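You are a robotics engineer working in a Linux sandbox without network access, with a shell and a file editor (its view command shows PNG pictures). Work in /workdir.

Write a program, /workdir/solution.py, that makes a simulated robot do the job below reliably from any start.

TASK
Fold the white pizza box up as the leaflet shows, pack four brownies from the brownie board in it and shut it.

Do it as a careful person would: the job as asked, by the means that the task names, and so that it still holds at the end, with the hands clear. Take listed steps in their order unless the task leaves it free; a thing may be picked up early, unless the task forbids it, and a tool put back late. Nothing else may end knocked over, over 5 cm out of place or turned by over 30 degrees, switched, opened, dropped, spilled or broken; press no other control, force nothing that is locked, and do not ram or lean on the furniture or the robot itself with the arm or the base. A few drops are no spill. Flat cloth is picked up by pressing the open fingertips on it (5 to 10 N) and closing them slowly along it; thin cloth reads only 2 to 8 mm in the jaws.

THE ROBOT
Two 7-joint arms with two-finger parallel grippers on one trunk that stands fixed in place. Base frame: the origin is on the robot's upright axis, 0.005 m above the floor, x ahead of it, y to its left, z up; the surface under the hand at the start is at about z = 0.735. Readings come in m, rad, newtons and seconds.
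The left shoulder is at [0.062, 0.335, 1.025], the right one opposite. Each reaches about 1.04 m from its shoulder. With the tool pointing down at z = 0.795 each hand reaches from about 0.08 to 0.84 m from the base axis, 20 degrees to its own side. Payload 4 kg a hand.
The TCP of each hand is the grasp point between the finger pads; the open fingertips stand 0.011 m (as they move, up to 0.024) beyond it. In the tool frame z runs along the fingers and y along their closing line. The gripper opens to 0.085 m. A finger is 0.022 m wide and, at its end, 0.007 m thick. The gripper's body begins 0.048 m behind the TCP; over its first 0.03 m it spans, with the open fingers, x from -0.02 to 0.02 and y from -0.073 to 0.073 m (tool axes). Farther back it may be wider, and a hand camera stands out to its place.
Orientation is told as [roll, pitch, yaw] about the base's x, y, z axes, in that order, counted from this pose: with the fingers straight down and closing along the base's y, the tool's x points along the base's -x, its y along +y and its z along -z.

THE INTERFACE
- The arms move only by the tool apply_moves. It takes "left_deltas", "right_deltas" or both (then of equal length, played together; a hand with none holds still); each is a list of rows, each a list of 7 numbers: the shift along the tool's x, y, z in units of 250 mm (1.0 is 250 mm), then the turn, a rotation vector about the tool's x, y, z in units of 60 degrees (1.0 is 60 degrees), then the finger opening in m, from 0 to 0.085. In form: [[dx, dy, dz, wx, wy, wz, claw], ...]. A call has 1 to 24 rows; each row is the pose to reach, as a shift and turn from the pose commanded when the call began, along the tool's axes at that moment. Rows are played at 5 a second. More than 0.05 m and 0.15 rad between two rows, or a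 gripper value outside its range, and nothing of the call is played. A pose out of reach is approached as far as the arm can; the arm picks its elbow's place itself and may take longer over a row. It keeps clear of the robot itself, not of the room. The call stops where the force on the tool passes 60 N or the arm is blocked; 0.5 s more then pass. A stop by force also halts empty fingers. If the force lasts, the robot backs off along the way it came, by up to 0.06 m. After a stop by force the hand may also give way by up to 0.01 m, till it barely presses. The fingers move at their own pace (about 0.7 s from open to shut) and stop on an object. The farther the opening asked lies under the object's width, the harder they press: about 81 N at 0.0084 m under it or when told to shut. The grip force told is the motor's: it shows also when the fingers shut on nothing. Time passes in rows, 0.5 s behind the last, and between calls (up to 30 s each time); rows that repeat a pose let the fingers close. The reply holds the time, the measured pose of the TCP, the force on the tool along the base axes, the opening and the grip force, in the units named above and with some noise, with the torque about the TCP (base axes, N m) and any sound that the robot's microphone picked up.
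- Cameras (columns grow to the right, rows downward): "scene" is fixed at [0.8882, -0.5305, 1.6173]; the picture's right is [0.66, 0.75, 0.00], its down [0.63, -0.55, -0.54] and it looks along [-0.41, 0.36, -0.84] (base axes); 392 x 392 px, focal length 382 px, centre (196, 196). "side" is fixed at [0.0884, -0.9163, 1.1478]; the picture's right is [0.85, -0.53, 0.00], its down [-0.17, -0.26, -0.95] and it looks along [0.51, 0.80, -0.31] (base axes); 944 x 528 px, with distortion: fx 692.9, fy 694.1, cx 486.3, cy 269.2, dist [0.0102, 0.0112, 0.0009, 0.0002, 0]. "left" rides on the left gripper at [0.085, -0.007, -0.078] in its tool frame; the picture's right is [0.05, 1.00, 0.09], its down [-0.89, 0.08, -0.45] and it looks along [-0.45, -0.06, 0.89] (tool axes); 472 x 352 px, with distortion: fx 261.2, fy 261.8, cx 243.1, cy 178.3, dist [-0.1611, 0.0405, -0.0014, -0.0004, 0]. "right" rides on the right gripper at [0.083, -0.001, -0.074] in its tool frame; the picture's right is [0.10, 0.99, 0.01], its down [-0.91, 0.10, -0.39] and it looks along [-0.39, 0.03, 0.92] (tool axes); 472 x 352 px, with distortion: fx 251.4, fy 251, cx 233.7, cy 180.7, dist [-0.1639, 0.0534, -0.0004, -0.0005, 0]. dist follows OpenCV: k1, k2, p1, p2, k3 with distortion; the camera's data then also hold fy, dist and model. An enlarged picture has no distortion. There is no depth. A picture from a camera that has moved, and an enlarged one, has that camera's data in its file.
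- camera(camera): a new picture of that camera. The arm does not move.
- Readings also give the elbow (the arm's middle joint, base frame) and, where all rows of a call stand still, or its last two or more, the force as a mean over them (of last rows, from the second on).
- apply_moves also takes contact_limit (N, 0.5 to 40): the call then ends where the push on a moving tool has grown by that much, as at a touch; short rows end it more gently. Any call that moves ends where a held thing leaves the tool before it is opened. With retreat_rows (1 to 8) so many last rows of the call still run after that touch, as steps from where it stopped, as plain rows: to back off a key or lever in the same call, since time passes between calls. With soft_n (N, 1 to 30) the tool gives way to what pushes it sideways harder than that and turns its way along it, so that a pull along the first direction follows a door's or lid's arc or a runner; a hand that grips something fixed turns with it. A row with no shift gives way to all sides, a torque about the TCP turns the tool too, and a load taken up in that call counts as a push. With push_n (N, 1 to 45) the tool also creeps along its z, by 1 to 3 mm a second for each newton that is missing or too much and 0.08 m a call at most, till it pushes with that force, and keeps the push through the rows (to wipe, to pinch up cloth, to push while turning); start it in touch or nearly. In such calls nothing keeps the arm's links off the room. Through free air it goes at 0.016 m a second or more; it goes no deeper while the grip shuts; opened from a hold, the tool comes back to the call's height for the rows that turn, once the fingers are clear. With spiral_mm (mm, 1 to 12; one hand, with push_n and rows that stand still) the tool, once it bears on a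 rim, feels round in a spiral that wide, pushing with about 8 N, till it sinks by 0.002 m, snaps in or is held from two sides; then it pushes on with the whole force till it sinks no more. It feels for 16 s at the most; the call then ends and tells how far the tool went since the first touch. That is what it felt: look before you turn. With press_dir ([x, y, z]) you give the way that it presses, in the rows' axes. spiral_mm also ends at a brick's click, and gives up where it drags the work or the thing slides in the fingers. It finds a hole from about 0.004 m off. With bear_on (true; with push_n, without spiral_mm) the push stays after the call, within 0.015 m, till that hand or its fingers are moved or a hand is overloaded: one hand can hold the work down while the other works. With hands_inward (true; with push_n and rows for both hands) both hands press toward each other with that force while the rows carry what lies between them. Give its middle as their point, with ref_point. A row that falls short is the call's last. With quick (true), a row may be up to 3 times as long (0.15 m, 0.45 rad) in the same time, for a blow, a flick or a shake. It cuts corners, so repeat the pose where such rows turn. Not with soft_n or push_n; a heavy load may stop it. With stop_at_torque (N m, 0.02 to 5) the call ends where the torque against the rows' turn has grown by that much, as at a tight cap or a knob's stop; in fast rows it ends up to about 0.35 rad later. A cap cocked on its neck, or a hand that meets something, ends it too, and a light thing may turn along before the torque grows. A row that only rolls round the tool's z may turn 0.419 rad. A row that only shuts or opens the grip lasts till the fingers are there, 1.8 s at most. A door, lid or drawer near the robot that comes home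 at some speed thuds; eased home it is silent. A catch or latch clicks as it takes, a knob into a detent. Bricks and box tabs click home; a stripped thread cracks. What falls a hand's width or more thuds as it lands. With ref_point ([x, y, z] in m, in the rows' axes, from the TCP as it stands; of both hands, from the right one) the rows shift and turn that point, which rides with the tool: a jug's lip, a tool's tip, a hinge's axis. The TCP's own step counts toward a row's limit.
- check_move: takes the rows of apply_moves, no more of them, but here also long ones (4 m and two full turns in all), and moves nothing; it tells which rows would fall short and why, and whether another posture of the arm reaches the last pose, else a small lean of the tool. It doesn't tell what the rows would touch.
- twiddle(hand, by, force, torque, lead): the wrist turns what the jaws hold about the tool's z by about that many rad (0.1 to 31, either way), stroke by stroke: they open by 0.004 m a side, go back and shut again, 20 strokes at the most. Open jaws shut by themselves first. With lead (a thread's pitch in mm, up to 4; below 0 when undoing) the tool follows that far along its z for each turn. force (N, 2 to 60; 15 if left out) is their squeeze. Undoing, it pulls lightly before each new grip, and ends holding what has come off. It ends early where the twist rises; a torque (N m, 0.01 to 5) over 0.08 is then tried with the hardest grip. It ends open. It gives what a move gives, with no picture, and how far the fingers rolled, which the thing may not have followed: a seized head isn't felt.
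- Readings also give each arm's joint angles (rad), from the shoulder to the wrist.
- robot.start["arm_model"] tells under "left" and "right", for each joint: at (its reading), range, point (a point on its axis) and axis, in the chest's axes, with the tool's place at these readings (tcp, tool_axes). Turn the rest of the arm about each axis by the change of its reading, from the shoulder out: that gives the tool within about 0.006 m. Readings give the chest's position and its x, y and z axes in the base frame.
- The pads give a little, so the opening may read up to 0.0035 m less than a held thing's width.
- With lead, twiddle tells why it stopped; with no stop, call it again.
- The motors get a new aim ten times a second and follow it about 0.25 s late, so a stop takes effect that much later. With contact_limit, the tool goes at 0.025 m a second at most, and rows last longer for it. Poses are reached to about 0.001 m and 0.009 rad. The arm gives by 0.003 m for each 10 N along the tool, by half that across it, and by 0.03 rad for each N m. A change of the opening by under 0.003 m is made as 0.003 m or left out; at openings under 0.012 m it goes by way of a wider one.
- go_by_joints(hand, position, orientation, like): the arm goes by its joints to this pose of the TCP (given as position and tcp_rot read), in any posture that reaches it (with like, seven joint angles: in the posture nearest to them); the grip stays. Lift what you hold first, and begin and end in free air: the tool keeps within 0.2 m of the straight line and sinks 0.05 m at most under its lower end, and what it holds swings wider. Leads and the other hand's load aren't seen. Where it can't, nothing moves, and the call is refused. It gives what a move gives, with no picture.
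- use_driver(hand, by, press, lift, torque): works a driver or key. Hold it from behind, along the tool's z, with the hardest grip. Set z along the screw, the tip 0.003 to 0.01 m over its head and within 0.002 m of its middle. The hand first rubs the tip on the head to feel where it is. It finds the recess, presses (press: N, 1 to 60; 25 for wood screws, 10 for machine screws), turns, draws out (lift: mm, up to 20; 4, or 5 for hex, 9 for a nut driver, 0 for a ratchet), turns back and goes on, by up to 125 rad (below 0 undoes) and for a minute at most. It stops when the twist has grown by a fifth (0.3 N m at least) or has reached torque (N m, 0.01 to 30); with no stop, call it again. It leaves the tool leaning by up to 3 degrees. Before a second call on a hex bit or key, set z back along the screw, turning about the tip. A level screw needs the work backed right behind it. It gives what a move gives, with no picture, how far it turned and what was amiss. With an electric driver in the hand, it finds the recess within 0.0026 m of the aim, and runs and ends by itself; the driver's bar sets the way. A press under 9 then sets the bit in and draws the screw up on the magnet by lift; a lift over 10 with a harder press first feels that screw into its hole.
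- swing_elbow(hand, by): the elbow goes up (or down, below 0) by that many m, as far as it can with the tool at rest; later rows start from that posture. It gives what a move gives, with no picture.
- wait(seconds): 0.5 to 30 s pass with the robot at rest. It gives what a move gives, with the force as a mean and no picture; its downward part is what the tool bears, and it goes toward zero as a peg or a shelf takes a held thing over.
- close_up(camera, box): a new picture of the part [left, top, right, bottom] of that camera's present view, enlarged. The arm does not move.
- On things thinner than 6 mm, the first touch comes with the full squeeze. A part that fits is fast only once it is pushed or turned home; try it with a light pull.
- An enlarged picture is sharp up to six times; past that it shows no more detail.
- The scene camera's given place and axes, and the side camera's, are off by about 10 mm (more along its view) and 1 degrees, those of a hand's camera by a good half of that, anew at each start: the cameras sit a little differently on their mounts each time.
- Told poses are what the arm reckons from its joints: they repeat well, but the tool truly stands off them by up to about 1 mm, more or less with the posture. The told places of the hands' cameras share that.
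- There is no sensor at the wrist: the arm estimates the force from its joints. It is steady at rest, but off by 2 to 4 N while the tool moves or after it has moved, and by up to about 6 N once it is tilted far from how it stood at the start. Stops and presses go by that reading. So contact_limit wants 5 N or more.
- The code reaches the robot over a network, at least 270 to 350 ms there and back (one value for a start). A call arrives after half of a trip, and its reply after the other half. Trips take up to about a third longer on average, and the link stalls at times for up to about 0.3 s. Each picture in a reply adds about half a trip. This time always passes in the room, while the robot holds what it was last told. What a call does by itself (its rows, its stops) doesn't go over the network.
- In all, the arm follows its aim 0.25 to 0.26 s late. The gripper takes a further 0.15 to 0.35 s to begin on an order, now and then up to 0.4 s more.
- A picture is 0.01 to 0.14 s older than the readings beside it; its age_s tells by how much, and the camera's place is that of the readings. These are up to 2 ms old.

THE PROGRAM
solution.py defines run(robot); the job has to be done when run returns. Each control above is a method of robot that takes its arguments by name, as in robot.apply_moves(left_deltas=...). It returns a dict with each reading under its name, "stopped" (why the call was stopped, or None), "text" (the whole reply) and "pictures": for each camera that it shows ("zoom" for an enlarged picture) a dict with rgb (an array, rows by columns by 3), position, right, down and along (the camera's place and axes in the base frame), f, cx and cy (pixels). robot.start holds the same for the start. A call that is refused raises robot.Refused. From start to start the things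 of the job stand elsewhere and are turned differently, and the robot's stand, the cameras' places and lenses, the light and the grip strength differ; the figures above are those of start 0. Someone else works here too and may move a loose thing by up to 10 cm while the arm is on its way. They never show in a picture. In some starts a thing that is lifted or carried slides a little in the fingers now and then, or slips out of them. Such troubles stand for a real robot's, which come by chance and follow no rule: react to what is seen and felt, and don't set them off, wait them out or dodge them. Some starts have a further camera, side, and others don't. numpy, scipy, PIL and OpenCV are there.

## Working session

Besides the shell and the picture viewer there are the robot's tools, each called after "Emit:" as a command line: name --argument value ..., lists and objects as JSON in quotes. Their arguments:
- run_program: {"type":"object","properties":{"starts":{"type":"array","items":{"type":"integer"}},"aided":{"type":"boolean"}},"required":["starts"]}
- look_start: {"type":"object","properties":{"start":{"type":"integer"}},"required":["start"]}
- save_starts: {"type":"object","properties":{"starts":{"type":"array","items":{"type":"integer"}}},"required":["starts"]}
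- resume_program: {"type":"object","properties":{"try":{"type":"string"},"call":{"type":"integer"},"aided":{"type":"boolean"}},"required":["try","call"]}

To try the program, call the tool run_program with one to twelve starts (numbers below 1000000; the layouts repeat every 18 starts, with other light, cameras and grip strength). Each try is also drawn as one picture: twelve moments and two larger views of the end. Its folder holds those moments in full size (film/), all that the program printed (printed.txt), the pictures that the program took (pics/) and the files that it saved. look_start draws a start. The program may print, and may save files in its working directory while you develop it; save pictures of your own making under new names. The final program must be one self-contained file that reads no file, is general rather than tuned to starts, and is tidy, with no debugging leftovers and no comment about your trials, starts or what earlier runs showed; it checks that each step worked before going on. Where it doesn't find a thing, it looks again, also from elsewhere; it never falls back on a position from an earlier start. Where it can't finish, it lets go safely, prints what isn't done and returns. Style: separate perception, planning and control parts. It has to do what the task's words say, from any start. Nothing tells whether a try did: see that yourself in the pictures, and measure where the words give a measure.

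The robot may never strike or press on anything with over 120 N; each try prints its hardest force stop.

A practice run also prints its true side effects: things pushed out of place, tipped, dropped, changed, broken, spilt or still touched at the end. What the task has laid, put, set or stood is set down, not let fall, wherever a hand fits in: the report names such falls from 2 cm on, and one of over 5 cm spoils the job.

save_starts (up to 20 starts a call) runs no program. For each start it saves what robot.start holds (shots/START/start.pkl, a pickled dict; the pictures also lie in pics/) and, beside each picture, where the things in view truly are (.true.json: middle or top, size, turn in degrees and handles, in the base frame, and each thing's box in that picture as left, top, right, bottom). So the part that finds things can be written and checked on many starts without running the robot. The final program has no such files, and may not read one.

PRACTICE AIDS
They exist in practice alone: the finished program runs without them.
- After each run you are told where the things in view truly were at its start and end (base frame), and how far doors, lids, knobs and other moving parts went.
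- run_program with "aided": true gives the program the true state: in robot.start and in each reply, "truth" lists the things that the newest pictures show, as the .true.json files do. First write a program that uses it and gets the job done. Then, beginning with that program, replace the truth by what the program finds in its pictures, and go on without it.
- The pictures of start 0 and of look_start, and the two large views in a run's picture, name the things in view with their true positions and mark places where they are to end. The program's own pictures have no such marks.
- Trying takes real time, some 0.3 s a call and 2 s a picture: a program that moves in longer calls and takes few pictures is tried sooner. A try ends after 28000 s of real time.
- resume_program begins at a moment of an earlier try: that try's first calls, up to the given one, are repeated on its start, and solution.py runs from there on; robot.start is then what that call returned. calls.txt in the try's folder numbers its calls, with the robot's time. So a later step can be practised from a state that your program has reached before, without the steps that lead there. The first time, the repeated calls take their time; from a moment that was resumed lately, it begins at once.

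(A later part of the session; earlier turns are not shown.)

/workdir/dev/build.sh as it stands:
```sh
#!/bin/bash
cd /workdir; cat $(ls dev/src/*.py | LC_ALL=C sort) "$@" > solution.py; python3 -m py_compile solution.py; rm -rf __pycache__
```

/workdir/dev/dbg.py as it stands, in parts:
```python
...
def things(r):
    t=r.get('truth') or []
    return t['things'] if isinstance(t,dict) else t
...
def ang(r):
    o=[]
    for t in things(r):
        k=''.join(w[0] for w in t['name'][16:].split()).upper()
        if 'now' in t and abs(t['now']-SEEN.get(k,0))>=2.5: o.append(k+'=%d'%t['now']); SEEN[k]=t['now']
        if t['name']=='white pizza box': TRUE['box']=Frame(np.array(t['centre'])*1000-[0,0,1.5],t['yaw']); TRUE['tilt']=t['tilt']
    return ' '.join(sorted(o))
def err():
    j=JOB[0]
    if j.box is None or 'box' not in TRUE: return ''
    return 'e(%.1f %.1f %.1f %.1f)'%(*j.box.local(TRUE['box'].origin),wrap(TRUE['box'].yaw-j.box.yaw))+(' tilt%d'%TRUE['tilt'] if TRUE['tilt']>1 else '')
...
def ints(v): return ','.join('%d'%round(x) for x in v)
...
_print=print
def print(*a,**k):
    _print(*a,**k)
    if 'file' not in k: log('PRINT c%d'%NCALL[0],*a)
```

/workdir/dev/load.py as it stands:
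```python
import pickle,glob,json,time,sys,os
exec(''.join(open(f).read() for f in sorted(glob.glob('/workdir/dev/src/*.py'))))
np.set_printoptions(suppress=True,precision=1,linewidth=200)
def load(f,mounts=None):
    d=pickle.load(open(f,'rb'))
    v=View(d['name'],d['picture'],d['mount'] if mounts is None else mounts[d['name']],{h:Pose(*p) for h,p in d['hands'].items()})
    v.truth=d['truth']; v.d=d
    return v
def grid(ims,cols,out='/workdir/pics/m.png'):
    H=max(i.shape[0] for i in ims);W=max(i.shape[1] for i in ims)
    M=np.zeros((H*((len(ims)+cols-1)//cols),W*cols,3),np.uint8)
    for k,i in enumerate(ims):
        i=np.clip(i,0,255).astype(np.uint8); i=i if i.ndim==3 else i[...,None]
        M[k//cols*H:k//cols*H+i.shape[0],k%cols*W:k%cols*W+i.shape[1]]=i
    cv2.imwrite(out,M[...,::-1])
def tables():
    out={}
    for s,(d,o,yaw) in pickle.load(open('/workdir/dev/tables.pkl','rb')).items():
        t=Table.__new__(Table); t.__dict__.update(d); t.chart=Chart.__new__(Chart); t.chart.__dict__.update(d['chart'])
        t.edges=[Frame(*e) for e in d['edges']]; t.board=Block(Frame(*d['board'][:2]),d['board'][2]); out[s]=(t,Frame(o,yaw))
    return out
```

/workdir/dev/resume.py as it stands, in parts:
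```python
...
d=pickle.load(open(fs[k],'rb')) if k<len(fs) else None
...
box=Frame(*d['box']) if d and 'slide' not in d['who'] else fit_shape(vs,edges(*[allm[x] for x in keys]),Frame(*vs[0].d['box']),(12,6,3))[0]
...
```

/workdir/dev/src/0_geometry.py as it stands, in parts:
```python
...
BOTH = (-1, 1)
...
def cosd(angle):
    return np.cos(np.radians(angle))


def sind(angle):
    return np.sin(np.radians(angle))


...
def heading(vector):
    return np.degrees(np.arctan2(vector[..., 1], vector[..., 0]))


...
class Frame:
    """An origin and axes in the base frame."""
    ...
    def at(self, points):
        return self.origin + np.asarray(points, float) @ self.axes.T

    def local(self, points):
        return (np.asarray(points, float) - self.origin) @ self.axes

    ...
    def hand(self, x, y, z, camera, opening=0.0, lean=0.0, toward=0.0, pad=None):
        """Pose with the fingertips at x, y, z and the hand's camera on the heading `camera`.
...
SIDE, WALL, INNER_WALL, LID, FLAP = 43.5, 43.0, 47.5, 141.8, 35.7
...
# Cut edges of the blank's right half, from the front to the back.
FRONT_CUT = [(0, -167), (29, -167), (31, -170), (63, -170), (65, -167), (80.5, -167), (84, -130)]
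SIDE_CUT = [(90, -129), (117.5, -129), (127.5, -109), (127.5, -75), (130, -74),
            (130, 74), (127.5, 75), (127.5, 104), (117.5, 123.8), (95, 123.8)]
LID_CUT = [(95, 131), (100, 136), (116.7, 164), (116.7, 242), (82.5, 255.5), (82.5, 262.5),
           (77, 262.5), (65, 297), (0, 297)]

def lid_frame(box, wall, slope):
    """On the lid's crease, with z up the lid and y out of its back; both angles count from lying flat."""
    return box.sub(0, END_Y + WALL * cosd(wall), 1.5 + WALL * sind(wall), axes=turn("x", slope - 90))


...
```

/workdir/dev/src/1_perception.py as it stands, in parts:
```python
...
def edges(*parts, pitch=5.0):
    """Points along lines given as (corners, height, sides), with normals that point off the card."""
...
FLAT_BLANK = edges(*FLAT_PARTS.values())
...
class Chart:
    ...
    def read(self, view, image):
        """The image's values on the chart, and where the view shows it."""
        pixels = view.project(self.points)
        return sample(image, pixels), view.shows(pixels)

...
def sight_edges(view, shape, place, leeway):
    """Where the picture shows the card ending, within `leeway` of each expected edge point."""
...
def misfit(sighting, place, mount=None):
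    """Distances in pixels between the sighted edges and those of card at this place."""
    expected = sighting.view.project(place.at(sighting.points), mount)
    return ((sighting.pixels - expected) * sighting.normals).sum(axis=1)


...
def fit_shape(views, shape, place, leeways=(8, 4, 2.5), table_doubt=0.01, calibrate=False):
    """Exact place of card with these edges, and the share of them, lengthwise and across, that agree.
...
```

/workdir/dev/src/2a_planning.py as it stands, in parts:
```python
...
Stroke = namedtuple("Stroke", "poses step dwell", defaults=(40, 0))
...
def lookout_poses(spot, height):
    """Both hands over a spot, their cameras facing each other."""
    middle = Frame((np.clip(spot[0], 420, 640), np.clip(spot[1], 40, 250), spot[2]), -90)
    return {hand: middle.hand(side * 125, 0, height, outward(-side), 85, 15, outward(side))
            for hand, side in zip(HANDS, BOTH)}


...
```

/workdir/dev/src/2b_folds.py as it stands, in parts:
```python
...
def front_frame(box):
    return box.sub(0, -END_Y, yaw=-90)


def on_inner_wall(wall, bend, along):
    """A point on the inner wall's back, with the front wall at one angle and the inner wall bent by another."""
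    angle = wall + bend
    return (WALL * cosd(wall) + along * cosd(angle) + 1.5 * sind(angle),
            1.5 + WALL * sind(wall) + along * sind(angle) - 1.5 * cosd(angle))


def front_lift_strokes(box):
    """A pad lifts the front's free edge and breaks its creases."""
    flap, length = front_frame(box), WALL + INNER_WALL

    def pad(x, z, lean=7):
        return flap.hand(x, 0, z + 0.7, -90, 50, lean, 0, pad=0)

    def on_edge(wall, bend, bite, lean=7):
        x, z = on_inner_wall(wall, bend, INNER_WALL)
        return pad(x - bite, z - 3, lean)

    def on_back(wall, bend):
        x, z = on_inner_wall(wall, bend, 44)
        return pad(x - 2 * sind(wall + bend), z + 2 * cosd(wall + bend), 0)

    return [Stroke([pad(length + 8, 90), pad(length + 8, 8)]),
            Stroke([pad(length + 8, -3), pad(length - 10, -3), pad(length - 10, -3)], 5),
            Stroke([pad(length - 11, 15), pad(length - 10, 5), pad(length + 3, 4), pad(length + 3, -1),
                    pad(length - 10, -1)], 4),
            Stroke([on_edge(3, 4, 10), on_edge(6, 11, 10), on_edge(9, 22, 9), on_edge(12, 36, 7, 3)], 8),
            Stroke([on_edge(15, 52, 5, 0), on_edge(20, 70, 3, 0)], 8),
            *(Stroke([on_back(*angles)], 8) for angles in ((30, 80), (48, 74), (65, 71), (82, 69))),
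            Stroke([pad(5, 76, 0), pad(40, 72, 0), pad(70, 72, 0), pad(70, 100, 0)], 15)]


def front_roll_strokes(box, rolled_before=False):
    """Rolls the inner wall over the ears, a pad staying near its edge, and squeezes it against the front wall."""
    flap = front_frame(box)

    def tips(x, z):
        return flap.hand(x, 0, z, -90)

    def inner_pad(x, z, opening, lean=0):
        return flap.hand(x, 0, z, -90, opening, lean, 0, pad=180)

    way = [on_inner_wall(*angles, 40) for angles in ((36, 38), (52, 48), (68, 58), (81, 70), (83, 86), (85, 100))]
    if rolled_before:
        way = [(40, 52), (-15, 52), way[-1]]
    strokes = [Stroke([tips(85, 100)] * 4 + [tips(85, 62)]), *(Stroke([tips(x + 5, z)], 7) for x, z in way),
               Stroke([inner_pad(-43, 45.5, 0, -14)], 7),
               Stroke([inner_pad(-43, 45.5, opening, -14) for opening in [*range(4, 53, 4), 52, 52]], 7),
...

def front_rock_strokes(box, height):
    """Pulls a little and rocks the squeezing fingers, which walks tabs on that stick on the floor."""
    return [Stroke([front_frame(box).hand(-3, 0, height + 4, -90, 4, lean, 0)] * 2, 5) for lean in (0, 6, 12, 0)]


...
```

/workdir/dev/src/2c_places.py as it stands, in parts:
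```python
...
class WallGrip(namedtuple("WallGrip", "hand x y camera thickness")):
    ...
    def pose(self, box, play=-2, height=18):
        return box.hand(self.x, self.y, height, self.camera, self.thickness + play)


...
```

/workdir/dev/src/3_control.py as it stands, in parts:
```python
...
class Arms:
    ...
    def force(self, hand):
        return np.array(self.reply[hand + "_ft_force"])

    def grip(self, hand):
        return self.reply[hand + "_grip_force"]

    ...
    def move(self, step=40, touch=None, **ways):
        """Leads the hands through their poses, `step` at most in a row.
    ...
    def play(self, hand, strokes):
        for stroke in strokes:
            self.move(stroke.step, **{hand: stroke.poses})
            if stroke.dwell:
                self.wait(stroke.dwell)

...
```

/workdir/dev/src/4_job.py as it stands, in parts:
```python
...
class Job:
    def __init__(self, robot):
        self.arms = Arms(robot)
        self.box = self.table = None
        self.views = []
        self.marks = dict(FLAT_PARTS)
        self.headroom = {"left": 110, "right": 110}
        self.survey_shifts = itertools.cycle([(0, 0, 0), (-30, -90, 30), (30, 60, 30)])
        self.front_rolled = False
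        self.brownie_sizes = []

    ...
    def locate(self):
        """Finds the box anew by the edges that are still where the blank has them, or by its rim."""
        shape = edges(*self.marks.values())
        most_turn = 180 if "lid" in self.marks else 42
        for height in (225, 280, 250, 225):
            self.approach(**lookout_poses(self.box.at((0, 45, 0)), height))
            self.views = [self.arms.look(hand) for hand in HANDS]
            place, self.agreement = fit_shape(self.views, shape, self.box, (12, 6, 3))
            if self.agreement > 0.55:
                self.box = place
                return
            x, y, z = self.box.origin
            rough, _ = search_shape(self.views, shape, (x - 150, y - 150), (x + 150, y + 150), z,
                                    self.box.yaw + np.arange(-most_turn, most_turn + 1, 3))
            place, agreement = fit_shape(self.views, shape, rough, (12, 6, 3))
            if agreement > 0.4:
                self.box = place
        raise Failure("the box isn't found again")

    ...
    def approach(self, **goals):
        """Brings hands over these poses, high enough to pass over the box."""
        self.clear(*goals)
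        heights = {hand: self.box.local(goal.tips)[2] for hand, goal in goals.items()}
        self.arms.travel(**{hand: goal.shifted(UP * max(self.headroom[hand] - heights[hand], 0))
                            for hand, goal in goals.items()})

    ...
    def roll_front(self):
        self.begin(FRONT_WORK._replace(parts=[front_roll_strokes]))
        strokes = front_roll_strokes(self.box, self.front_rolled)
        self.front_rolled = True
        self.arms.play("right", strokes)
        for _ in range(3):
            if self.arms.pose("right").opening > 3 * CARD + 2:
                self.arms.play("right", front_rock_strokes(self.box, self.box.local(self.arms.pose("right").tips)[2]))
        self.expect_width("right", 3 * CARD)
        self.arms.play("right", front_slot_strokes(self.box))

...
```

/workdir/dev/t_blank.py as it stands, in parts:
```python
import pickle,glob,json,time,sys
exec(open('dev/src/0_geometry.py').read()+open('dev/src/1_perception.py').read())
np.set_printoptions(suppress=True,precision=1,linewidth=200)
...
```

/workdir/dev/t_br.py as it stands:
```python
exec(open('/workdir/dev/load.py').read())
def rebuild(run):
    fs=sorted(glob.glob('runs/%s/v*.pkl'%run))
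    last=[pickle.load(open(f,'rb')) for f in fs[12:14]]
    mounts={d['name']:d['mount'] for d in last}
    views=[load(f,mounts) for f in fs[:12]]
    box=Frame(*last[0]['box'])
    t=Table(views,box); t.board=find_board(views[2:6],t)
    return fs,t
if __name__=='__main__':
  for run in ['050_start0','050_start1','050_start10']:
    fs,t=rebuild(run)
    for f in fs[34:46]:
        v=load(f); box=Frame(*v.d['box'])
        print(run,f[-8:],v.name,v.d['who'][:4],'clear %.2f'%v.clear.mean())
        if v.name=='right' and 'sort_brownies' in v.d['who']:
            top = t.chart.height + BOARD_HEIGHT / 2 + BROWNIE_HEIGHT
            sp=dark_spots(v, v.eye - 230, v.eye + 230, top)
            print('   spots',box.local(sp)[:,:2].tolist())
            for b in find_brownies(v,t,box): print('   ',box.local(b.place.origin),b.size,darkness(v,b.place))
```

View /workdir/pics/m.png

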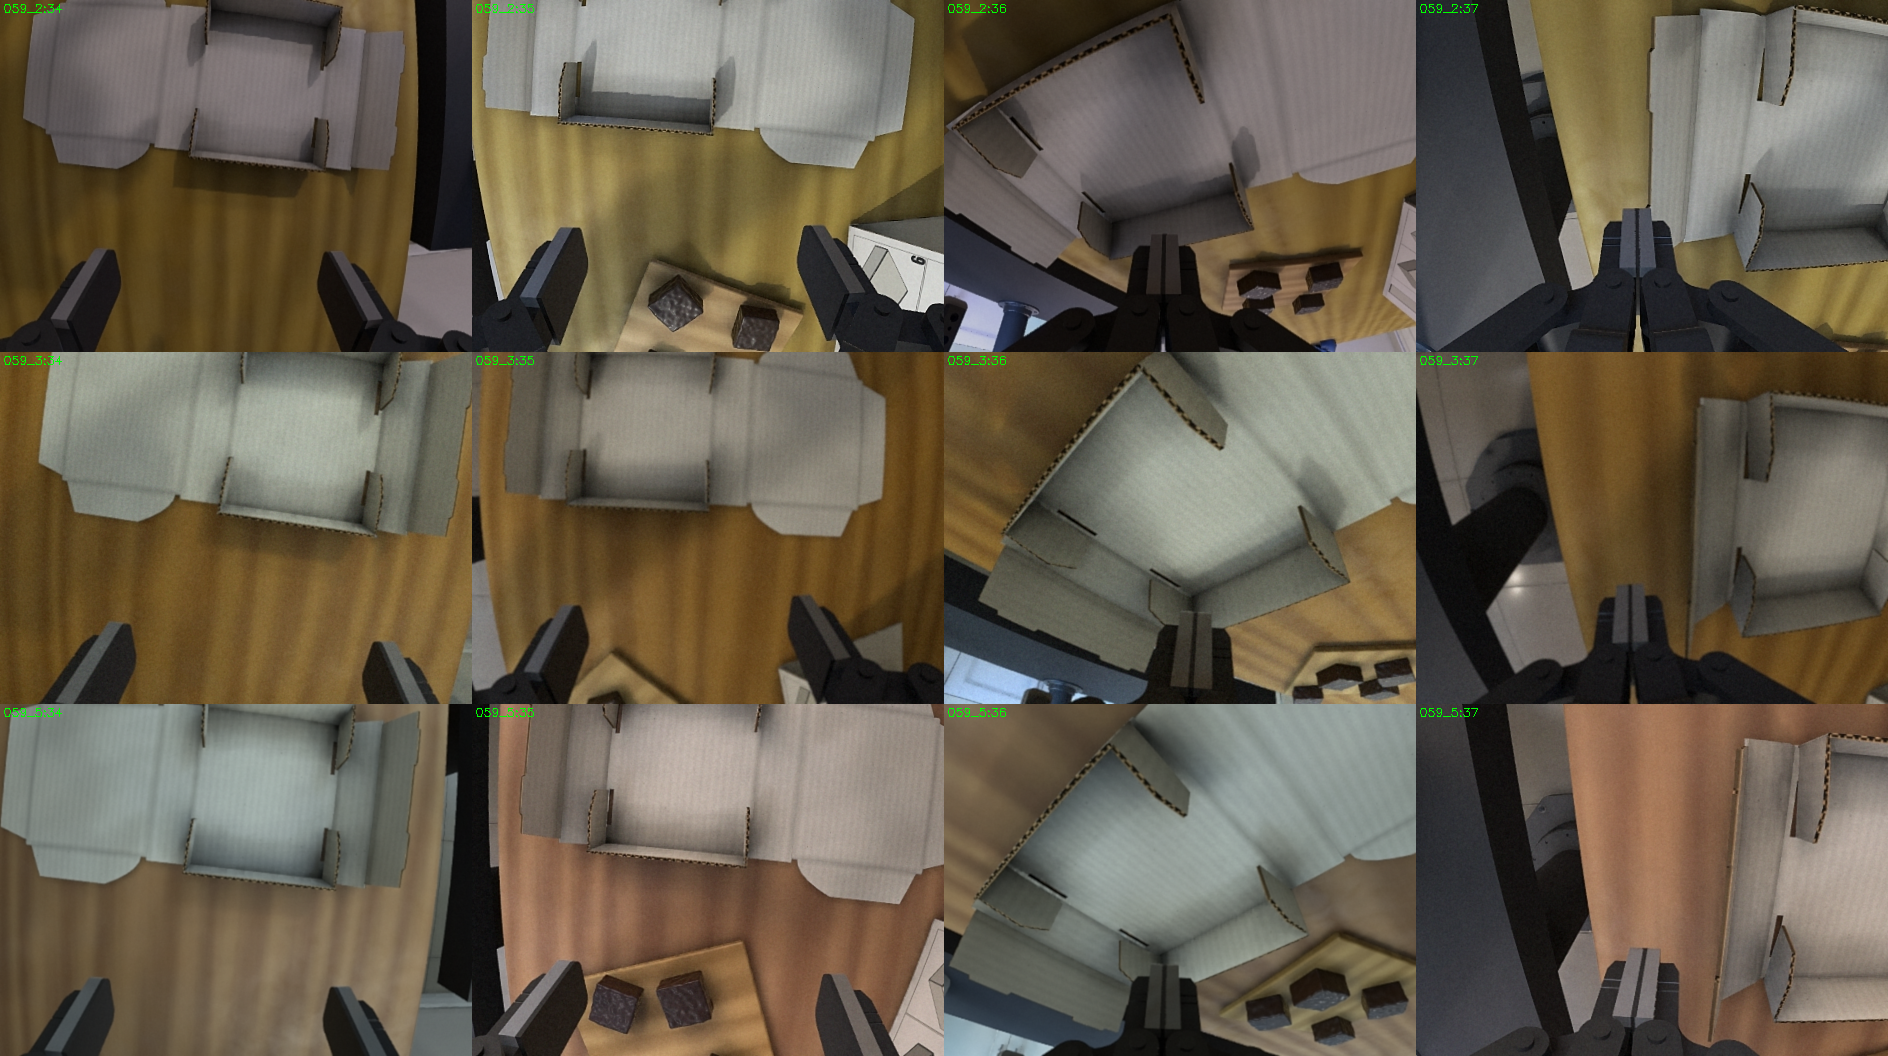

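```bash
cd /workdir && cat > /tmp/a.py <<'E'
exec(open('/workdir/dev/load.py').read())
for s in range(6):
    fs=sorted(glob.glob('runs/059_start%d/v*.pkl'%s))
    v=load(fs[13])
    print(s,[(t['name'][16:] or t['name'],t.get('size')) for t in v.truth if 'box' in t['name']][:3])
    for k in (12,13):
        v=load(fs[k]); print('  ',v.name,np.round(v.mount,2),v.focal,v.d['who'][:3])
print(v.truth[:4])
E
python3 /tmp/a.py
```

```text
0 [('white pizza box', [0.173, 0.153, 0.003]), ('inside', [0.146, 0.116]), ('front wall', None)]
   left [ 1.4 -2.  10.1  0.1 -0.2 -0.1] [261.2 261.8] ['locate', 'g', 'survey']
   right [  2.1   0.2 -11.3  -0.5   0.2  -0.5] [251.4 251. ] ['locate', 'g', 'survey']
1 [('white pizza box', [0.173, 0.153, 0.003]), ('inside', [0.146, 0.116]), ('left side', None)]
   left [ 7.6  0.4  3.  -0.8 -0.5 -0.2] [280.3 281.4] ['locate', 'g', 'survey']
   right [ 2.1 -1.2 12.7 -0.  -0.   1. ] [300.1 300.4] ['locate', 'g', 'survey']
2 [('white pizza box', [0.173, 0.153, 0.003]), ('inside', [0.146, 0.116]), ('left side', None)]
   left [ 1.3  1.  -1.1  0.6  0.2 -0. ] [272.6 272.9] ['locate', 'g', 'survey']
   right [ 4.6  5.9 -5.7 -0.5 -0.  -0.2] [310.1 311.2] ['locate', 'g', 'survey']
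3 [('white pizza box', [0.173, 0.153, 0.003]), ('inside', [0.146, 0.116]), ('right back ear', None)]
   left [-3.2 -3.2  6.3  0.1  0.  -0.4] [310.7 311.2] ['locate', 'g', 'survey']
   right [ 0.3  2.9 -3.5  0.1  0.3  0.2] [289.7 289.5] ['locate', 'g', 'survey']
4 [('white pizza box', [0.173, 0.153, 0.003]), ('inside', [0.146, 0.116]), ('right back ear', None)]
   left [ 0.2 -5.9 -5.5  0.4 -0.1 -0. ] [247.2 247.4] ['locate', 'g', 'survey']
   right [ 0.   4.2  7.  -0.1 -0.7 -0.2] [276.5 276.2] ['locate', 'g', 'survey']
5 [('white pizza box', [0.173, 0.153, 0.003]), ('inside', [0.146, 0.116]), ('back wall', None)]
   left [ 2.2  2.2 -5.7  0.7  0.1  0.1] [313.6 314.1] ['locate', 'g', 'survey']
   right [ 3.3  3.1  0.7  0.8 -0.2  0.4] [320.9 321.3] ['locate', 'g', 'survey']
[{'name': 'white pizza box', 'centre': [0.39, 0.291, 0.751], 'size': [0.173, 0.153, 0.003], 'yaw': -24.0, 'tilt': 0, 'foot_top_z': [0.749, 0.752]}, {'name': 'brownie', 'centre': [0.407, -0.175, 0.775], 'size': [0.048, 0.048, 0.028], 'yaw': -176.0, 'tilt': 0, 'foot_top_z': [0.761, 0.789]}, {'name': 'white pizza box inside', 'top': [0.391, 0.293, 0.752], 'size': [0.146, 0.116], 'yaw': -24.0}, {'name': 'brownie', 'centre': [0.46, -0.02, 0.775], 'size': [0.048, 0.048, 0.028], 'yaw': -162.0, 'tilt': 0, 'foot_top_z': [0.761, 0.789]}]
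```

```bash
cd /workdir && cat > /tmp/a.py <<'E'
exec(open('/workdir/dev/load.py').read())
def true(v):
    t=[t for t in v.truth if t['name']=='white pizza box']
    if t: t=t[0]; return Frame(np.array(t['centre'])*1000-[0,0,1.5],t['yaw'])
for s,ks in ((2,(12,13,30,31,34,35)),(5,(12,13,30,31,34,35)),(3,(30,31,34,35))):
    fs=sorted(glob.glob('runs/059_start%d/v*.pkl'%s))
    for k in ks:
        v=load(fs[k]); T=true(v); T.origin[2]=v.d['box'][0][2]
        o=[]
        for name,part in (('front',([(0,-167),(29,-167)],3,BOTH)),('tabs',([(31,-170),(63,-170)],3,BOTH)),('flap',([(65,297),(0,297)],3,BOTH)),('wingL',([(116.7,164),(116.7,242)],3,[-1])),('wingR',([(116.7,164),(116.7,242)],3,[1]))):
            g=sight_edges(v,edges(part),T,8)
            o.append('%s n%d %.1f'%(name,len(g.points),np.median(misfit(g,T)/g.scale) if len(g.points) else 0))
        print(s,k,v.name,' | '.join(o))
E
python3 /tmp/a.py
```

```text
2 12 left front n10 1.1 | tabs n12 0.9 | flap n24 1.8 | wingL n15 -0.8 | wingR n0 0.0
2 13 right front n10 0.0 | tabs n9 0.5 | flap n24 2.1 | wingL n0 0.0 | wingR n15 1.9
2 30 left front n10 0.9 | tabs n12 0.7 | flap n24 2.0 | wingL n15 -0.0 | wingR n0 0.0
2 31 right front n10 0.1 | tabs n7 0.0 | flap n24 2.1 | wingL n0 0.0 | wingR n15 1.4
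2 34 left front n0 0.0 | tabs n0 0.0 | flap n24 2.2 | wingL n15 0.5 | wingR n0 0.0
2 35 right front n0 0.0 | tabs n0 0.0 | flap n24 2.7 | wingL n0 0.0 | wingR n15 0.6
5 12 left front n0 0.0 | tabs n2 1.4 | flap n3 2.1 | wingL n14 0.1 | wingR n14 1.6
5 13 right front n10 -0.5 | tabs n12 -0.5 | flap n0 0.0 | wingL n0 0.0 | wingR n0 0.0
5 30 left front n10 1.1 | tabs n12 1.0 | flap n6 2.7 | wingL n15 1.4 | wingR n0 0.0
5 31 right front n10 1.4 | tabs n11 1.4 | flap n0 0.0 | wingL n0 0.0 | wingR n15 -0.5
5 34 left front n10 -1.8 | tabs n12 -2.5 | flap n5 2.6 | wingL n15 -0.7 | wingR n0 0.0
5 35 right front n9 6.2 | tabs n12 4.0 | flap n0 0.0 | wingL n0 0.0 | wingR n15 1.4
3 30 left front n10 1.9 | tabs n6 1.8 | flap n23 0.8 | wingL n15 0.4 | wingR n0 0.0
3 31 right front n10 2.7 | tabs n12 2.6 | flap n24 0.2 | wingL n0 0.0 | wingR n15 0.8
3 34 left front n10 4.2 | tabs n6 4.8 | flap n23 1.0 | wingL n15 0.7 | wingR n0 0.0
3 35 right front n9 6.4 | tabs n12 6.0 | flap n24 0.2 | wingL n0 0.0 | wingR n15 1.1
```

```bash
cd /workdir && ls runs | tail -40 | tr '\n' ' '; cat > /tmp/a.py <<'E'
exec(open('/workdir/dev/load.py').read())
from collections import defaultdict
def true(v):
    t=[t for t in v.truth if t['name']=='white pizza box']
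    if t: t=t[0]; return Frame(np.array(t['centre'])*1000-[0,0,1.5],t['yaw'])
R=defaultdict(list); E=[]
cut=FRONT_CUT+SIDE_CUT+LID_CUT
segs=[(a,b) for c in (FRONT_CUT,SIDE_CUT,LID_CUT) for a,b in zip(c,c[1:]) if np.hypot(a[0]-b[0],a[1]-b[1])>6]
for r in sorted(glob.glob('runs/04[89]_*')+glob.glob('runs/05[09]_*')):
    fs=sorted(glob.glob(r+'/v*.pkl'))
    if len(fs)<14: continue
    vs=[load(f) for f in fs[12:14]]
    if 'survey' not in vs[0].d['who']: continue
    mounts={v.name:v.mount for v in vs}
    vs=[load(f,mounts) for f in fs[2:14]]
    P,_=fit_shape(vs,FLAT_BLANK,Frame(*vs[-1].d['box']),(6,3))
    E.append(P.local(true(vs[-1]).origin))
    for seg in segs:
        sh=edges((list(seg),3,BOTH))
        for v in vs:
            g=sight_edges(v,sh,P,5)
            ok=g.scale>0.6
            L=np.hypot(*(np.subtract(*seg)))
            for p,m in zip(g.points[ok],(misfit(g,P)/g.scale)[ok]):
                R[seg,int(np.hypot(abs(p[0])-seg[0][0],p[1]-seg[0][1])/L*3)].append(m)
print(len(E),np.mean(E,0),np.std(E,0))
for seg in segs: print(seg,[('%.1f'%np.median(R[seg,k]),len(R[seg,k])) for k in range(3) if R[seg,k]])
E
python3 /tmp/a.py
```

```text
045_start3 045_start4 045_start5 045_start6 046_start2 047_start18 047_start19 047_start23 047_start25 047_start26 047_start27 047_start28 047_start29 047_start31 047_start32 047_start33 047_start35 048_start0 048_start1 048_start13 048_start5 049_start0 050_start0 050_start1 050_start10 050_start6 051_start6 052_start6 053_start6 054_start6 055_start6 056_start6 057_start6 058_start6 059_start0 059_start1 059_start2 059_start3 059_start4 059_start5 6 [-0.3  0.1  0.5] [0.4 0.7 0.4]
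((0, -167), (29, -167)) [('0.9', 103), ('0.9', 106), ('0.8', 53)]
((31, -170), (63, -170)) [('0.7', 104), ('0.8', 107), ('0.8', 109)]
((65, -167), (80.5, -167)) [('0.9', 55), ('0.8', 56)]
((80.5, -167), (84, -130)) [('0.5', 124), ('0.2', 190), ('-0.1', 129)]
((90, -129), (117.5, -129)) [('0.5', 134), ('0.5', 128), ('0.4', 62)]
((117.5, -129), (127.5, -109)) [('0.6', 60), ('0.6', 121), ('0.6', 58)]
((127.5, -109), (127.5, -75)) [('0.5', 125), ('0.5', 128), ('0.4', 136)]
((130, -74), (130, 74)) [('-0.1', 748), ('-0.1', 817), ('-0.2', 741)]
((127.5, 75), (127.5, 104)) [('0.4', 158), ('0.5', 154), ('0.5', 78)]
((127.5, 104), (117.5, 123.8)) [('0.4', 75), ('0.4', 149), ('0.5', 76)]
((117.5, 123.8), (95, 123.8)) [('0.2', 84), ('0.3', 170), ('0.3', 85)]
((95, 131), (100, 136)) [('-0.2', 83)]
((100, 136), (116.7, 164)) [('0.5', 164), ('1.0', 156), ('0.6', 148)]
((116.7, 164), (116.7, 242)) [('0.5', 318), ('0.5', 311), ('0.5', 291)]
((116.7, 242), (82.5, 255.5)) [('1.0', 90), ('1.2', 133), ('1.2', 93)]
((82.5, 255.5), (82.5, 262.5)) [('0.5', 57)]
((77, 262.5), (65, 297)) [('0.7', 100), ('0.8', 146), ('0.9', 95)]
((65, 297), (0, 297)) [('1.0', 150), ('1.1', 185), ('1.1', 109)]
```

```bash
cd /workdir && cat >> dev/dbg.py <<'E'
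def front(j,hand='right'):
    A=j.arms; d={}
    for t in things(A.reply):
        k=''.join(w[0] for w in t['name'][16:].split()).upper()
        if 'now' in t: d[k]=t['now']
    ang(A.reply); f=front_frame(j.box); p=A.pose(hand)
    e=[f.local(p.tips+s*p.axes[:,1]*p.opening/2) for s in BOTH]; e.sort(key=lambda v:v[0])
    return 'c%d in(%.0f %.0f) out(%.0f %.0f) F(%s) g%d FW%s WT%s IW%s E%s %s'%(NCALL[0],e[0][0],e[0][2],e[1][0],e[1][2],ints((A.force(hand)@f.axes)[::2]),A.grip(hand),*[round(d.get(k,-99)) for k in ('FW','WT','IW','RFE')],err())
def each(j,strokes):
    for s in strokes:
        j.arms.move(s.step,right=s.poses); _print(front(j))
E
python3 dev/resume.py 059_2 32 'del j.marks["front"]
j.begin(FRONT_WORK._replace(parts=[front_lift_strokes]))
A.look("scene")
each(j,front_lift_strokes(j.box))'
```

```text
([419.5727346279407, 248.99738545862624, 733.8683311392058], -95.02254884322629)
```

Emit:
resume_program --try "059_start2" --call 122 --aided true

```text
start 2: the program ran to its end; ended at 318 s after 17 calls; force stops 0; side effects: treat box is still touched; picture: runs/060_start2/film.png
truly, at the start (base frame, m): white pizza box middle [0.477, 0.198, 0.736], turned -92.0 degrees; brownie middle [0.445, -0.04, 0.761], turned -142.0 degrees; white pizza box inside top [0.479, 0.198, 0.737], turned -92.0 degrees; brownie middle [0.418, -0.147, 0.761], turned 60.0 degrees; brownie middle [0.503, -0.207, 0.761], turned -26.0 degrees; brownie middle [0.539, -0.077, 0.761], turned -102.0 degrees; brownie board middle [0.472, -0.126, 0.741], turned 67.0 degrees; white pizza box back wall middle [0.575, 0.194, 0.736], turned to -0.0 degrees (shut 90.0, open 0.0); white pizza box right side middle [0.473, 0.09, 0.736], turned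 to 0.0 degrees (shut 90.0, open 0.0); white pizza box right back ear middle [0.57, 0.086, 0.736], turned to 0.0 degrees (shut 90.0, open 0.0); box leaflet middle [0.759, -0.16, 0.867], turned -87.0 degrees; white pizza box front wall middle [0.379, 0.202, 0.736], turned to -0.0 degrees (shut 90.0, open 0.0); white pizza box left side middle [0.481, 0.306, 0.736], turned to 0.0 degrees (shut 90.0, open 0.0); white pizza box left back ear middle [0.579, 0.302, 0.736], turned to 0.0 degrees (shut 90.0, open 0.0); white pizza box lid middle [0.668, 0.191, 0.736], turned to 0.0 degrees (shut 90.0, open 0.0); white pizza box right front ear middle [0.372, 0.094, 0.736], turned to -0.0 degrees (shut 90.0, open 0.0)
truly, at the end (base frame, m): white pizza box middle [0.418, 0.25, 0.736], turned -95.0 degrees; brownie middle [0.445, -0.04, 0.761], turned -142.0 degrees; white pizza box inside top [0.42, 0.25, 0.737], turned -95.0 degrees; brownie middle [0.418, -0.147, 0.761], turned 60.0 degrees; brownie middle [0.503, -0.207, 0.761], turned -26.0 degrees; brownie middle [0.539, -0.077, 0.761], turned -102.0 degrees; white pizza box left back ear middle [0.496, 0.308, 0.76], turned to 92.6 degrees (shut 90.0, open 0.0); white pizza box inner wall middle [0.3, 0.26, 0.788], turned to 1.5 degrees (shut 90.0, open 0.0); white pizza box back wall middle [0.516, 0.241, 0.736], turned to 0.0 degrees (shut 90.0, open 0.0); white pizza box left side middle [0.426, 0.338, 0.758], turned to 83.9 degrees (shut 90.0, open 0.0); white pizza box wall top middle [0.307, 0.259, 0.765], turned to 38.1 degrees (shut 90.0, open 0.0); white pizza box right back ear middle [0.485, 0.179, 0.761], turned to 92.9 degrees (shut 90.0, open 0.0); white pizza box front wall middle [0.325, 0.258, 0.749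], turned to 36.0 degrees (shut 90.0, open 0.0); white pizza box left front ear middle [0.352, 0.318, 0.76], turned to 92.9 degrees (shut 90.0, open 0.0); white pizza box right front ear middle [0.342, 0.193, 0.761], turned to 93.1 degrees (shut 90.0, open 0.0); white pizza box right side middle [0.411, 0.161, 0.757], turned to 82.0 degrees (shut 90.0, open 0.0)
truly, parts that move: white pizza box back wall turns from 90 (shut) to 0 (open) degrees: -0 at the start, -0.1 to -0 on the way, 0 at the end; white pizza box right side turns from 90 (shut) to 0 (open) degrees: 0 at the start, 0 to 139.5 on the way, 82 at the end; white pizza box right back ear turns from 90 (shut) to 0 (open) degrees: 0 at the start, -10.6 to 172 on the way, 92.9 at the end; white pizza box front wall turns from 90 (shut) to 0 (open) degrees: -0 at the start, -0 to 76.1 on the way, 36 at the end; white pizza box left side turns from 90 (shut) to 0 (open) degrees: 0 at the start, 0 to 142.7 on the way, 83.9 at the end; white pizza box left back ear turns from 90 (shut) to 0 (open) degrees: 0 at the start, -18.5 to 172 on the way, 92.6 at the end; white pizza box lid turns from 90 (shut) to 0 (open) degrees: 0 at the start, 0 to 0.1 on the way, -0 at the end; white pizza box right front ear turns from 90 (shut) to 0 (open) degrees: -0 at the start, -10.7 to 172 on the way, 93.1 at the end
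c8 in(49 15) out(100 9) F(0,0) g0 FW0 WT0 IW0 E93 e(-0.9 -1.7 0.6 0.0)
c9 in(41 6) out(92 1) F(11,5) g6 FW0 WT0 IW0 E93 e(-0.9 -1.7 0.6 0.0)
c10 in(41 6) out(91 1) F(11,3) g5 FW0 WT1 IW1 E93 e(-0.9 -1.7 0.6 0.0)
c11 in(25 46) out(75 44) F(8,0) g3 FW14 WT21 IW14 E93 e(-0.9 -1.7 0.6 0.0)
c12 in(-7 61) out(43 62) F(5,0) g1 FW19 WT59 IW13 E93 e(-0.9 -1.7 0.6 0.0)
c13 in(-26 65) out(25 66) F(4,-1) g2 FW28 WT70 IW13 E93 e(-0.9 -1.7 0.6 0.0)
c14 in(-43 71) out(7 72) F(3,-1) g1 FW44 WT70 IW10 E93 e(-0.9 -0.7 0.6 0.0)
c15 in(-63 72) out(-12 72) F(4,1) g1 FW60 WT70 IW9 E93 e(-0.9 -0.7 0.6 0.0)
c16 in(-82 66) out(-32 66) F(3,0) g1 FW76 WT70 IW9 E93 e(-0.9 -0.7 0.6 0.0)
c17 in(21 101) out(71 101) F(0,-2) g0 FW36 WT38 IW2 E93 e(-0.9 -1.7 0.6 0.0)
```

```bash
cd /workdir && python3 - <<'E'
import re
p='dev/src/2b_folds.py'; s=open(p).read()
a=s.index('def front_lift_strokes'); b=s.index('def front_rock_strokes')
s=s[:a]+'''def front_lift_strokes(box):
    """A pad lifts the front's free edge and breaks its creases."""
    flap, length = front_frame(box), WALL + INNER_WALL

    def pad(x, z, lean=7):
        return flap.hand(x, 0, z + 0.7, -90, 50, lean, 0, pad=0)

    def on_edge(wall, bend, bite, below=3, lean=7):
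        x, z = on_inner_wall(wall, bend, INNER_WALL)
        return pad(x - bite, z - below, lean)

    return [Stroke([pad(length + 8, 90), pad(length + 8, 8)]),
            Stroke([pad(length + 8, -3), pad(length - 10, -3), pad(length - 10, -3)], 5),
            Stroke([pad(length - 11, 15), pad(length - 10, 5), pad(length + 3, 4), pad(length + 3, -1),
                    pad(length - 10, -1)], 4),
            Stroke([on_edge(3, 4, 10), on_edge(6, 11, 10), on_edge(9, 22, 9, 4), on_edge(12, 36, 8, 6, 3)], 8),
            Stroke([on_edge(15, 52, 6, 10, 0), on_edge(20, 70, 3, 13, 0)], 8),
            *(Stroke([pad(*on_inner_wall(wall, 78, 34), 0)], 8) for wall in (32, 50, 68, 86)),
            Stroke([pad(5, 70, 0), pad(40, 70, 0), pad(70, 70, 0), pad(70, 100, 0)], 15)]


def astride_front(box, inner, outer):
    """The edges of the two pads at these places, each given by x and z in the front's frame."""
    span = np.subtract(outer, inner)
    return front_frame(box).hand(inner[0], 0, inner[1], -90, np.linalg.norm(span), -heading(span), 0, pad=180)


def front_roll_strokes(box):
    """Stands the front up, then one pad backs it while the other rolls the inner wall over the ears."""
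    flap = front_frame(box)

    def inner_pad(x, z, opening=0, lean=0):
        return flap.hand(x, 0, z, -90, opening, lean, 0, pad=180)

    way = [on_inner_wall(*angles, 31) for angles in ((36, 38), (52, 54), (68, 66), (82, 76), (88, 82))]
    strokes = [Stroke([inner_pad(85, 100)] * 4 + [inner_pad(85, 55)]),
               *(Stroke([inner_pad(x + 5, z)], 7) for x, z in way),
               Stroke([inner_pad(-25, 51, opening) for opening in [*range(4, 45, 4), 46, 46]]),
               Stroke([astride_front(box, (-27, 50), (17, 36))], 7),
               Stroke([astride_front(box, (-41, 49), (3, 36)), astride_front(box, (-41, 42), (3, 35))], 5)]
    for angle, radius in ((15, 34.5), (30, 35), (45, 36), (55, 37), (63, 38)):
        x, z = -7 - radius * cosd(angle) - 1.5 * sind(angle), 42 - radius * sind(angle)
        strokes.append(Stroke([astride_front(box, (x, z), (4, min(z, 33)))] * 2, 5))
    # Leaning outward lifts the tabs over the floor.
    return strokes + [Stroke([inner_pad(2 - opening, 8, opening, lean)] * 3, 5)
                      for opening, lean in ((26, 0), (22, 1), (18, 3), (14, 5), (10, 7), (6, 0))]


'''+s[b:]
open(p,'w').write(s)
p='dev/src/0_geometry.py'; s=open(p).read()
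a=s.index('FRONT_CUT ='); b=s.index('def lid_frame')
s=s[:a]+'''FRONT_CUT = [(0, -167.8), (29, -167.8), (31, -170.7), (63, -170.7), (65, -167.8), (81, -167.8), (84, -130)]
SIDE_CUT = [(90, -129.4), (118, -129.4), (128, -109), (128, -75), (130, -74),
            (130, 74), (128, 75), (128, 104), (118, 124.2), (95, 124.2)]
LID_CUT = [(95, 131), (100.5, 135.6), (117.2, 163.6), (117.2, 243), (83, 256.8), (83, 263),
           (77.5, 263), (65.7, 298.2), (0, 298.2)]


'''+s[b:]
open(p,'w').write(s)
p='dev/src/4_job.py'; s=open(p).read()
s=s.replace('''        strokes = front_roll_strokes(self.box, self.front_rolled)
        self.front_rolled = True
        self.arms.play("right", strokes)
''','''        self.arms.play("right", front_roll_strokes(self.box))
''').replace('''        self.front_rolled = False
''','')
s=s.replace('''        most_turn = 180 if "lid" in self.marks else 42
        for height in (225, 280, 250, 225):
            self.approach(**lookout_poses(self.box.at((0, 45, 0)), height))''','''        most_turn, middle = (180, 70) if "lid" in self.marks else (42, 45)
        for height in (230, 280, 250, 230):
            self.approach(**lookout_poses(self.box.at((0, middle, 0)), height))''')
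open(p,'w').write(s)
E
python3 dev/resume.py 059_2 32 'del j.marks["front"]
j.begin(FRONT_WORK._replace(parts=[front_lift_strokes]))
A.look("scene")
each(j,front_lift_strokes(j.box))
j.clear("right"); j.locate()
j.begin(FRONT_WORK._replace(parts=[front_roll_strokes]))
A.look("scene")
each(j,front_roll_strokes(j.box)+front_slot_strokes(j.box))'
```

```text
([419.5727346279407, 248.99738545862624, 733.8683311392058], -95.02254884322629)
```

Emit:
resume_program --try "059_start2" --call 122 --aided true

```text
start 2: the program ran to its end; ended at 382 s after 51 calls; force stops 0; side effects: treat box is still touched; picture: runs/061_start2/film.png
truly, at the start (base frame, m): white pizza box middle [0.477, 0.198, 0.736], turned -92.0 degrees; brownie middle [0.445, -0.04, 0.761], turned -142.0 degrees; white pizza box inside top [0.479, 0.198, 0.737], turned -92.0 degrees; brownie middle [0.418, -0.147, 0.761], turned 60.0 degrees; brownie middle [0.503, -0.207, 0.761], turned -26.0 degrees; brownie middle [0.539, -0.077, 0.761], turned -102.0 degrees; brownie board middle [0.472, -0.126, 0.741], turned 67.0 degrees; white pizza box back wall middle [0.575, 0.194, 0.736], turned to -0.0 degrees (shut 90.0, open 0.0); white pizza box right side middle [0.473, 0.09, 0.736], turned to 0.0 degrees (shut 90.0, open 0.0); white pizza box right back ear middle [0.57, 0.086, 0.736], turned to 0.0 degrees (shut 90.0, open 0.0); box leaflet middle [0.759, -0.16, 0.867], turned -87.0 degrees; white pizza box front wall middle [0.379, 0.202, 0.736], turned to -0.0 degrees (shut 90.0, open 0.0); white pizza box left side middle [0.481, 0.306, 0.736], turned to 0.0 degrees (shut 90.0, open 0.0); white pizza box left back ear middle [0.579, 0.302, 0.736], turned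 to 0.0 degrees (shut 90.0, open 0.0); white pizza box lid middle [0.668, 0.191, 0.736], turned to 0.0 degrees (shut 90.0, open 0.0); white pizza box right front ear middle [0.372, 0.094, 0.736], turned to -0.0 degrees (shut 90.0, open 0.0)
truly, at the end (base frame, m): white pizza box middle [0.418, 0.25, 0.736], turned -95.0 degrees; brownie middle [0.445, -0.04, 0.761], turned -142.0 degrees; white pizza box inside top [0.42, 0.25, 0.737], turned -95.0 degrees; brownie middle [0.418, -0.147, 0.761], turned 60.0 degrees; brownie middle [0.503, -0.207, 0.761], turned -26.0 degrees; brownie middle [0.539, -0.077, 0.761], turned -102.0 degrees; white pizza box left back ear middle [0.496, 0.308, 0.76], turned to 92.6 degrees (shut 90.0, open 0.0); white pizza box back wall middle [0.516, 0.242, 0.736], turned to 0.0 degrees (shut 90.0, open 0.0); white pizza box left side middle [0.426, 0.339, 0.758], turned to 83.9 degrees (shut 90.0, open 0.0); white pizza box right front ear middle [0.341, 0.194, 0.761], turned to 93.1 degrees (shut 90.0, open 0.0); white pizza box left front ear middle [0.352, 0.318, 0.76], turned to 92.9 degrees (shut 90.0, open 0.0); white pizza box right back ear middle [0.484, 0.179, 0.761], turned to 92.8 degrees (shut 90.0, open 0.0); white pizza box front wall middle [0.32, 0.258, 0.737], turned to 1.5 degrees (shut 90.0, open 0.0); white pizza box inner wall middle [0.278, 0.262, 0.756], turned to -0.5 degrees (shut 90.0, open 0.0); white pizza box wall top middle [0.296, 0.26, 0.74], turned to 40.5 degrees (shut 90.0, open 0.0); white pizza box right side middle [0.411, 0.161, 0.757], turned to 82.0 degrees (shut 90.0, open 0.0)
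truly, parts that move: white pizza box back wall turns from 90 (shut) to 0 (open) degrees: -0 at the start, -0 to -0 on the way, 0 at the end; white pizza box right side turns from 90 (shut) to 0 (open) degrees: 0 at the start, 0 to 82.1 on the way, 82 at the end; white pizza box right back ear turns from 90 (shut) to 0 (open) degrees: 0 at the start, 0 to 92.9 on the way, 92.8 at the end; white pizza box front wall turns from 90 (shut) to 0 (open) degrees: -0 at the start, -0 to 15.6 on the way, 1.5 at the end; white pizza box left side turns from 90 (shut) to 0 (open) degrees: 0 at the start, 0 to 83.9 on the way, 83.9 at the end; white pizza box left back ear turns from 90 (shut) to 0 (open) degrees: 0 at the start, 0 to 92.6 on the way, 92.6 at the end; white pizza box lid turns from 90 (shut) to 0 (open) degrees: 0 at the start, 0 to 0 on the way, 0 at the end; white pizza box right front ear turns from 90 (shut) to 0 (open) degrees: -0 at the start, -0 to 93.1 on the way, 93.1 at the end
c8 in(50 16) out(100 10) F(1,0) g0 FW0 WT0 IW0 E93 e(-0.9 -1.7 0.6 0.0)
c9 in(41 6) out(92 1) F(11,4) g6 FW0 WT0 IW0 E93 e(-0.9 -1.7 0.6 0.0)
c10 in(41 6) out(91 1) F(12,2) g5 FW0 WT1 IW1 E93 e(-0.9 -1.7 0.6 0.0)
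c11 in(25 44) out(76 42) F(9,0) g4 FW11 WT23 IW15 E93 e(-0.9 -1.7 0.6 0.0)
c12 in(-8 52) out(42 53) F(4,2) g1 FW7 WT76 IW13 E93 e(-0.9 -1.7 0.6 0.0)
c13 in(-21 57) out(29 57) F(4,0) g1 FW16 WT82 IW12 E93 e(-0.9 -1.7 0.6 0.0)
c14 in(-42 63) out(9 63) F(1,0) g0 FW2 WT41 IW0 E93 e(-0.9 -1.7 0.6 0.0)
c15 in(-61 63) out(-10 63) F(1,-2) g0 FW2 WT41 IW0 E93 e(-0.9 -1.7 0.6 0.0)
c16 in(-79 56) out(-28 56) F(1,-2) g0 FW2 WT41 IW0 E93 e(-0.9 -1.7 0.6 0.0)
c17 in(21 101) out(71 101) F(1,-2) g0 FW2 WT41 IW0 E93 e(-0.9 -1.7 0.6 0.0)
c30 in(86 56) out(86 56) F(0,1) g67 FW2 WT40 IW0 E93 e(-0.9 -1.3 0.6 -0.1)
c31 in(50 57) out(50 57) F(0,-2) g67 FW2 WT40 IW0 E93 e(-0.9 -1.3 0.6 -0.1)
c32 in(25 66) out(25 66) F(0,-1) g67 FW2 WT40 IW0 E93 e(-0.9 -1.3 0.6 -0.1)
c33 in(2 64) out(2 64) F(0,0) g67 FW2 WT40 IW0 E93 e(-0.9 -1.3 0.6 -0.1)
c34 in(-17 57) out(-17 57) F(1,-1) g67 FW2 WT40 IW0 E93 e(-0.9 -1.3 0.6 -0.1)
c35 in(-24 52) out(-24 52) F(0,0) g67 FW2 WT40 IW0 E93 e(-0.9 -1.3 0.6 -0.1)
c36 in(-24 52) out(23 52) F(-1,-1) g0 FW2 WT40 IW0 E93 e(-0.9 -1.3 0.6 -0.1)
c37 in(-27 51) out(18 36) F(-1,-1) g0 FW2 WT40 IW0 E93 e(-0.9 -1.3 0.6 -0.1)
c38 in(-40 42) out(4 35) F(1,-2) g0 FW2 WT40 IW0 E93 e(-0.9 -1.3 0.6 -0.1)
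c39 in(-40 33) out(4 33) F(1,0) g0 FW2 WT40 IW0 E93 e(-0.9 -1.3 0.6 -0.1)
c40 in(-38 25) out(6 25) F(0,0) g0 FW2 WT40 IW0 E93 e(-0.9 -1.3 0.6 -0.1)
c41 in(-33 18) out(5 18) F(0,1) g0 FW2 WT40 IW0 E93 e(-0.9 -1.3 0.6 -0.1)
c42 in(-28 12) out(6 12) F(-1,1) g0 FW2 WT40 IW0 E93 e(-0.9 -1.3 0.6 -0.1)
c43 in(-25 9) out(5 9) F(-1,0) g0 FW2 WT40 IW0 E93 e(-0.9 -1.3 0.6 -0.1)
c44 in(-23 9) out(3 9) F(0,0) g0 FW2 WT40 IW0 E93 e(-0.9 -1.3 0.6 -0.1)
c45 in(-19 9) out(3 8) F(1,0) g0 FW2 WT40 IW0 E93 e(-0.9 -1.3 0.6 -0.1)
c46 in(-15 9) out(3 9) F(0,0) g0 FW2 WT40 IW0 E93 e(-0.9 -1.3 0.6 -0.1)
c47 in(-11 9) out(3 8) F(0,-2) g0 FW2 WT40 IW0 E93 e(-0.9 -1.3 0.6 -0.1)
c48 in(-7 9) out(3 8) F(0,-2) g0 FW2 WT40 IW0 E93 e(-0.9 -1.3 0.6 -0.1)
c49 in(-3 8) out(3 8) F(0,-1) g0 FW2 WT40 IW0 E93 e(-0.9 -1.3 0.6 -0.1)
c50 in(-9 3) out(6 4) F(3,4) g0 FW1 WT40 IW0 E93 e(-0.9 -1.3 0.6 -0.1)
c51 in(-15 77) out(11 77) F(0,-2) g0 FW2 WT40 IW0 E93 e(-0.9 -1.3 0.6 -0.1)
```

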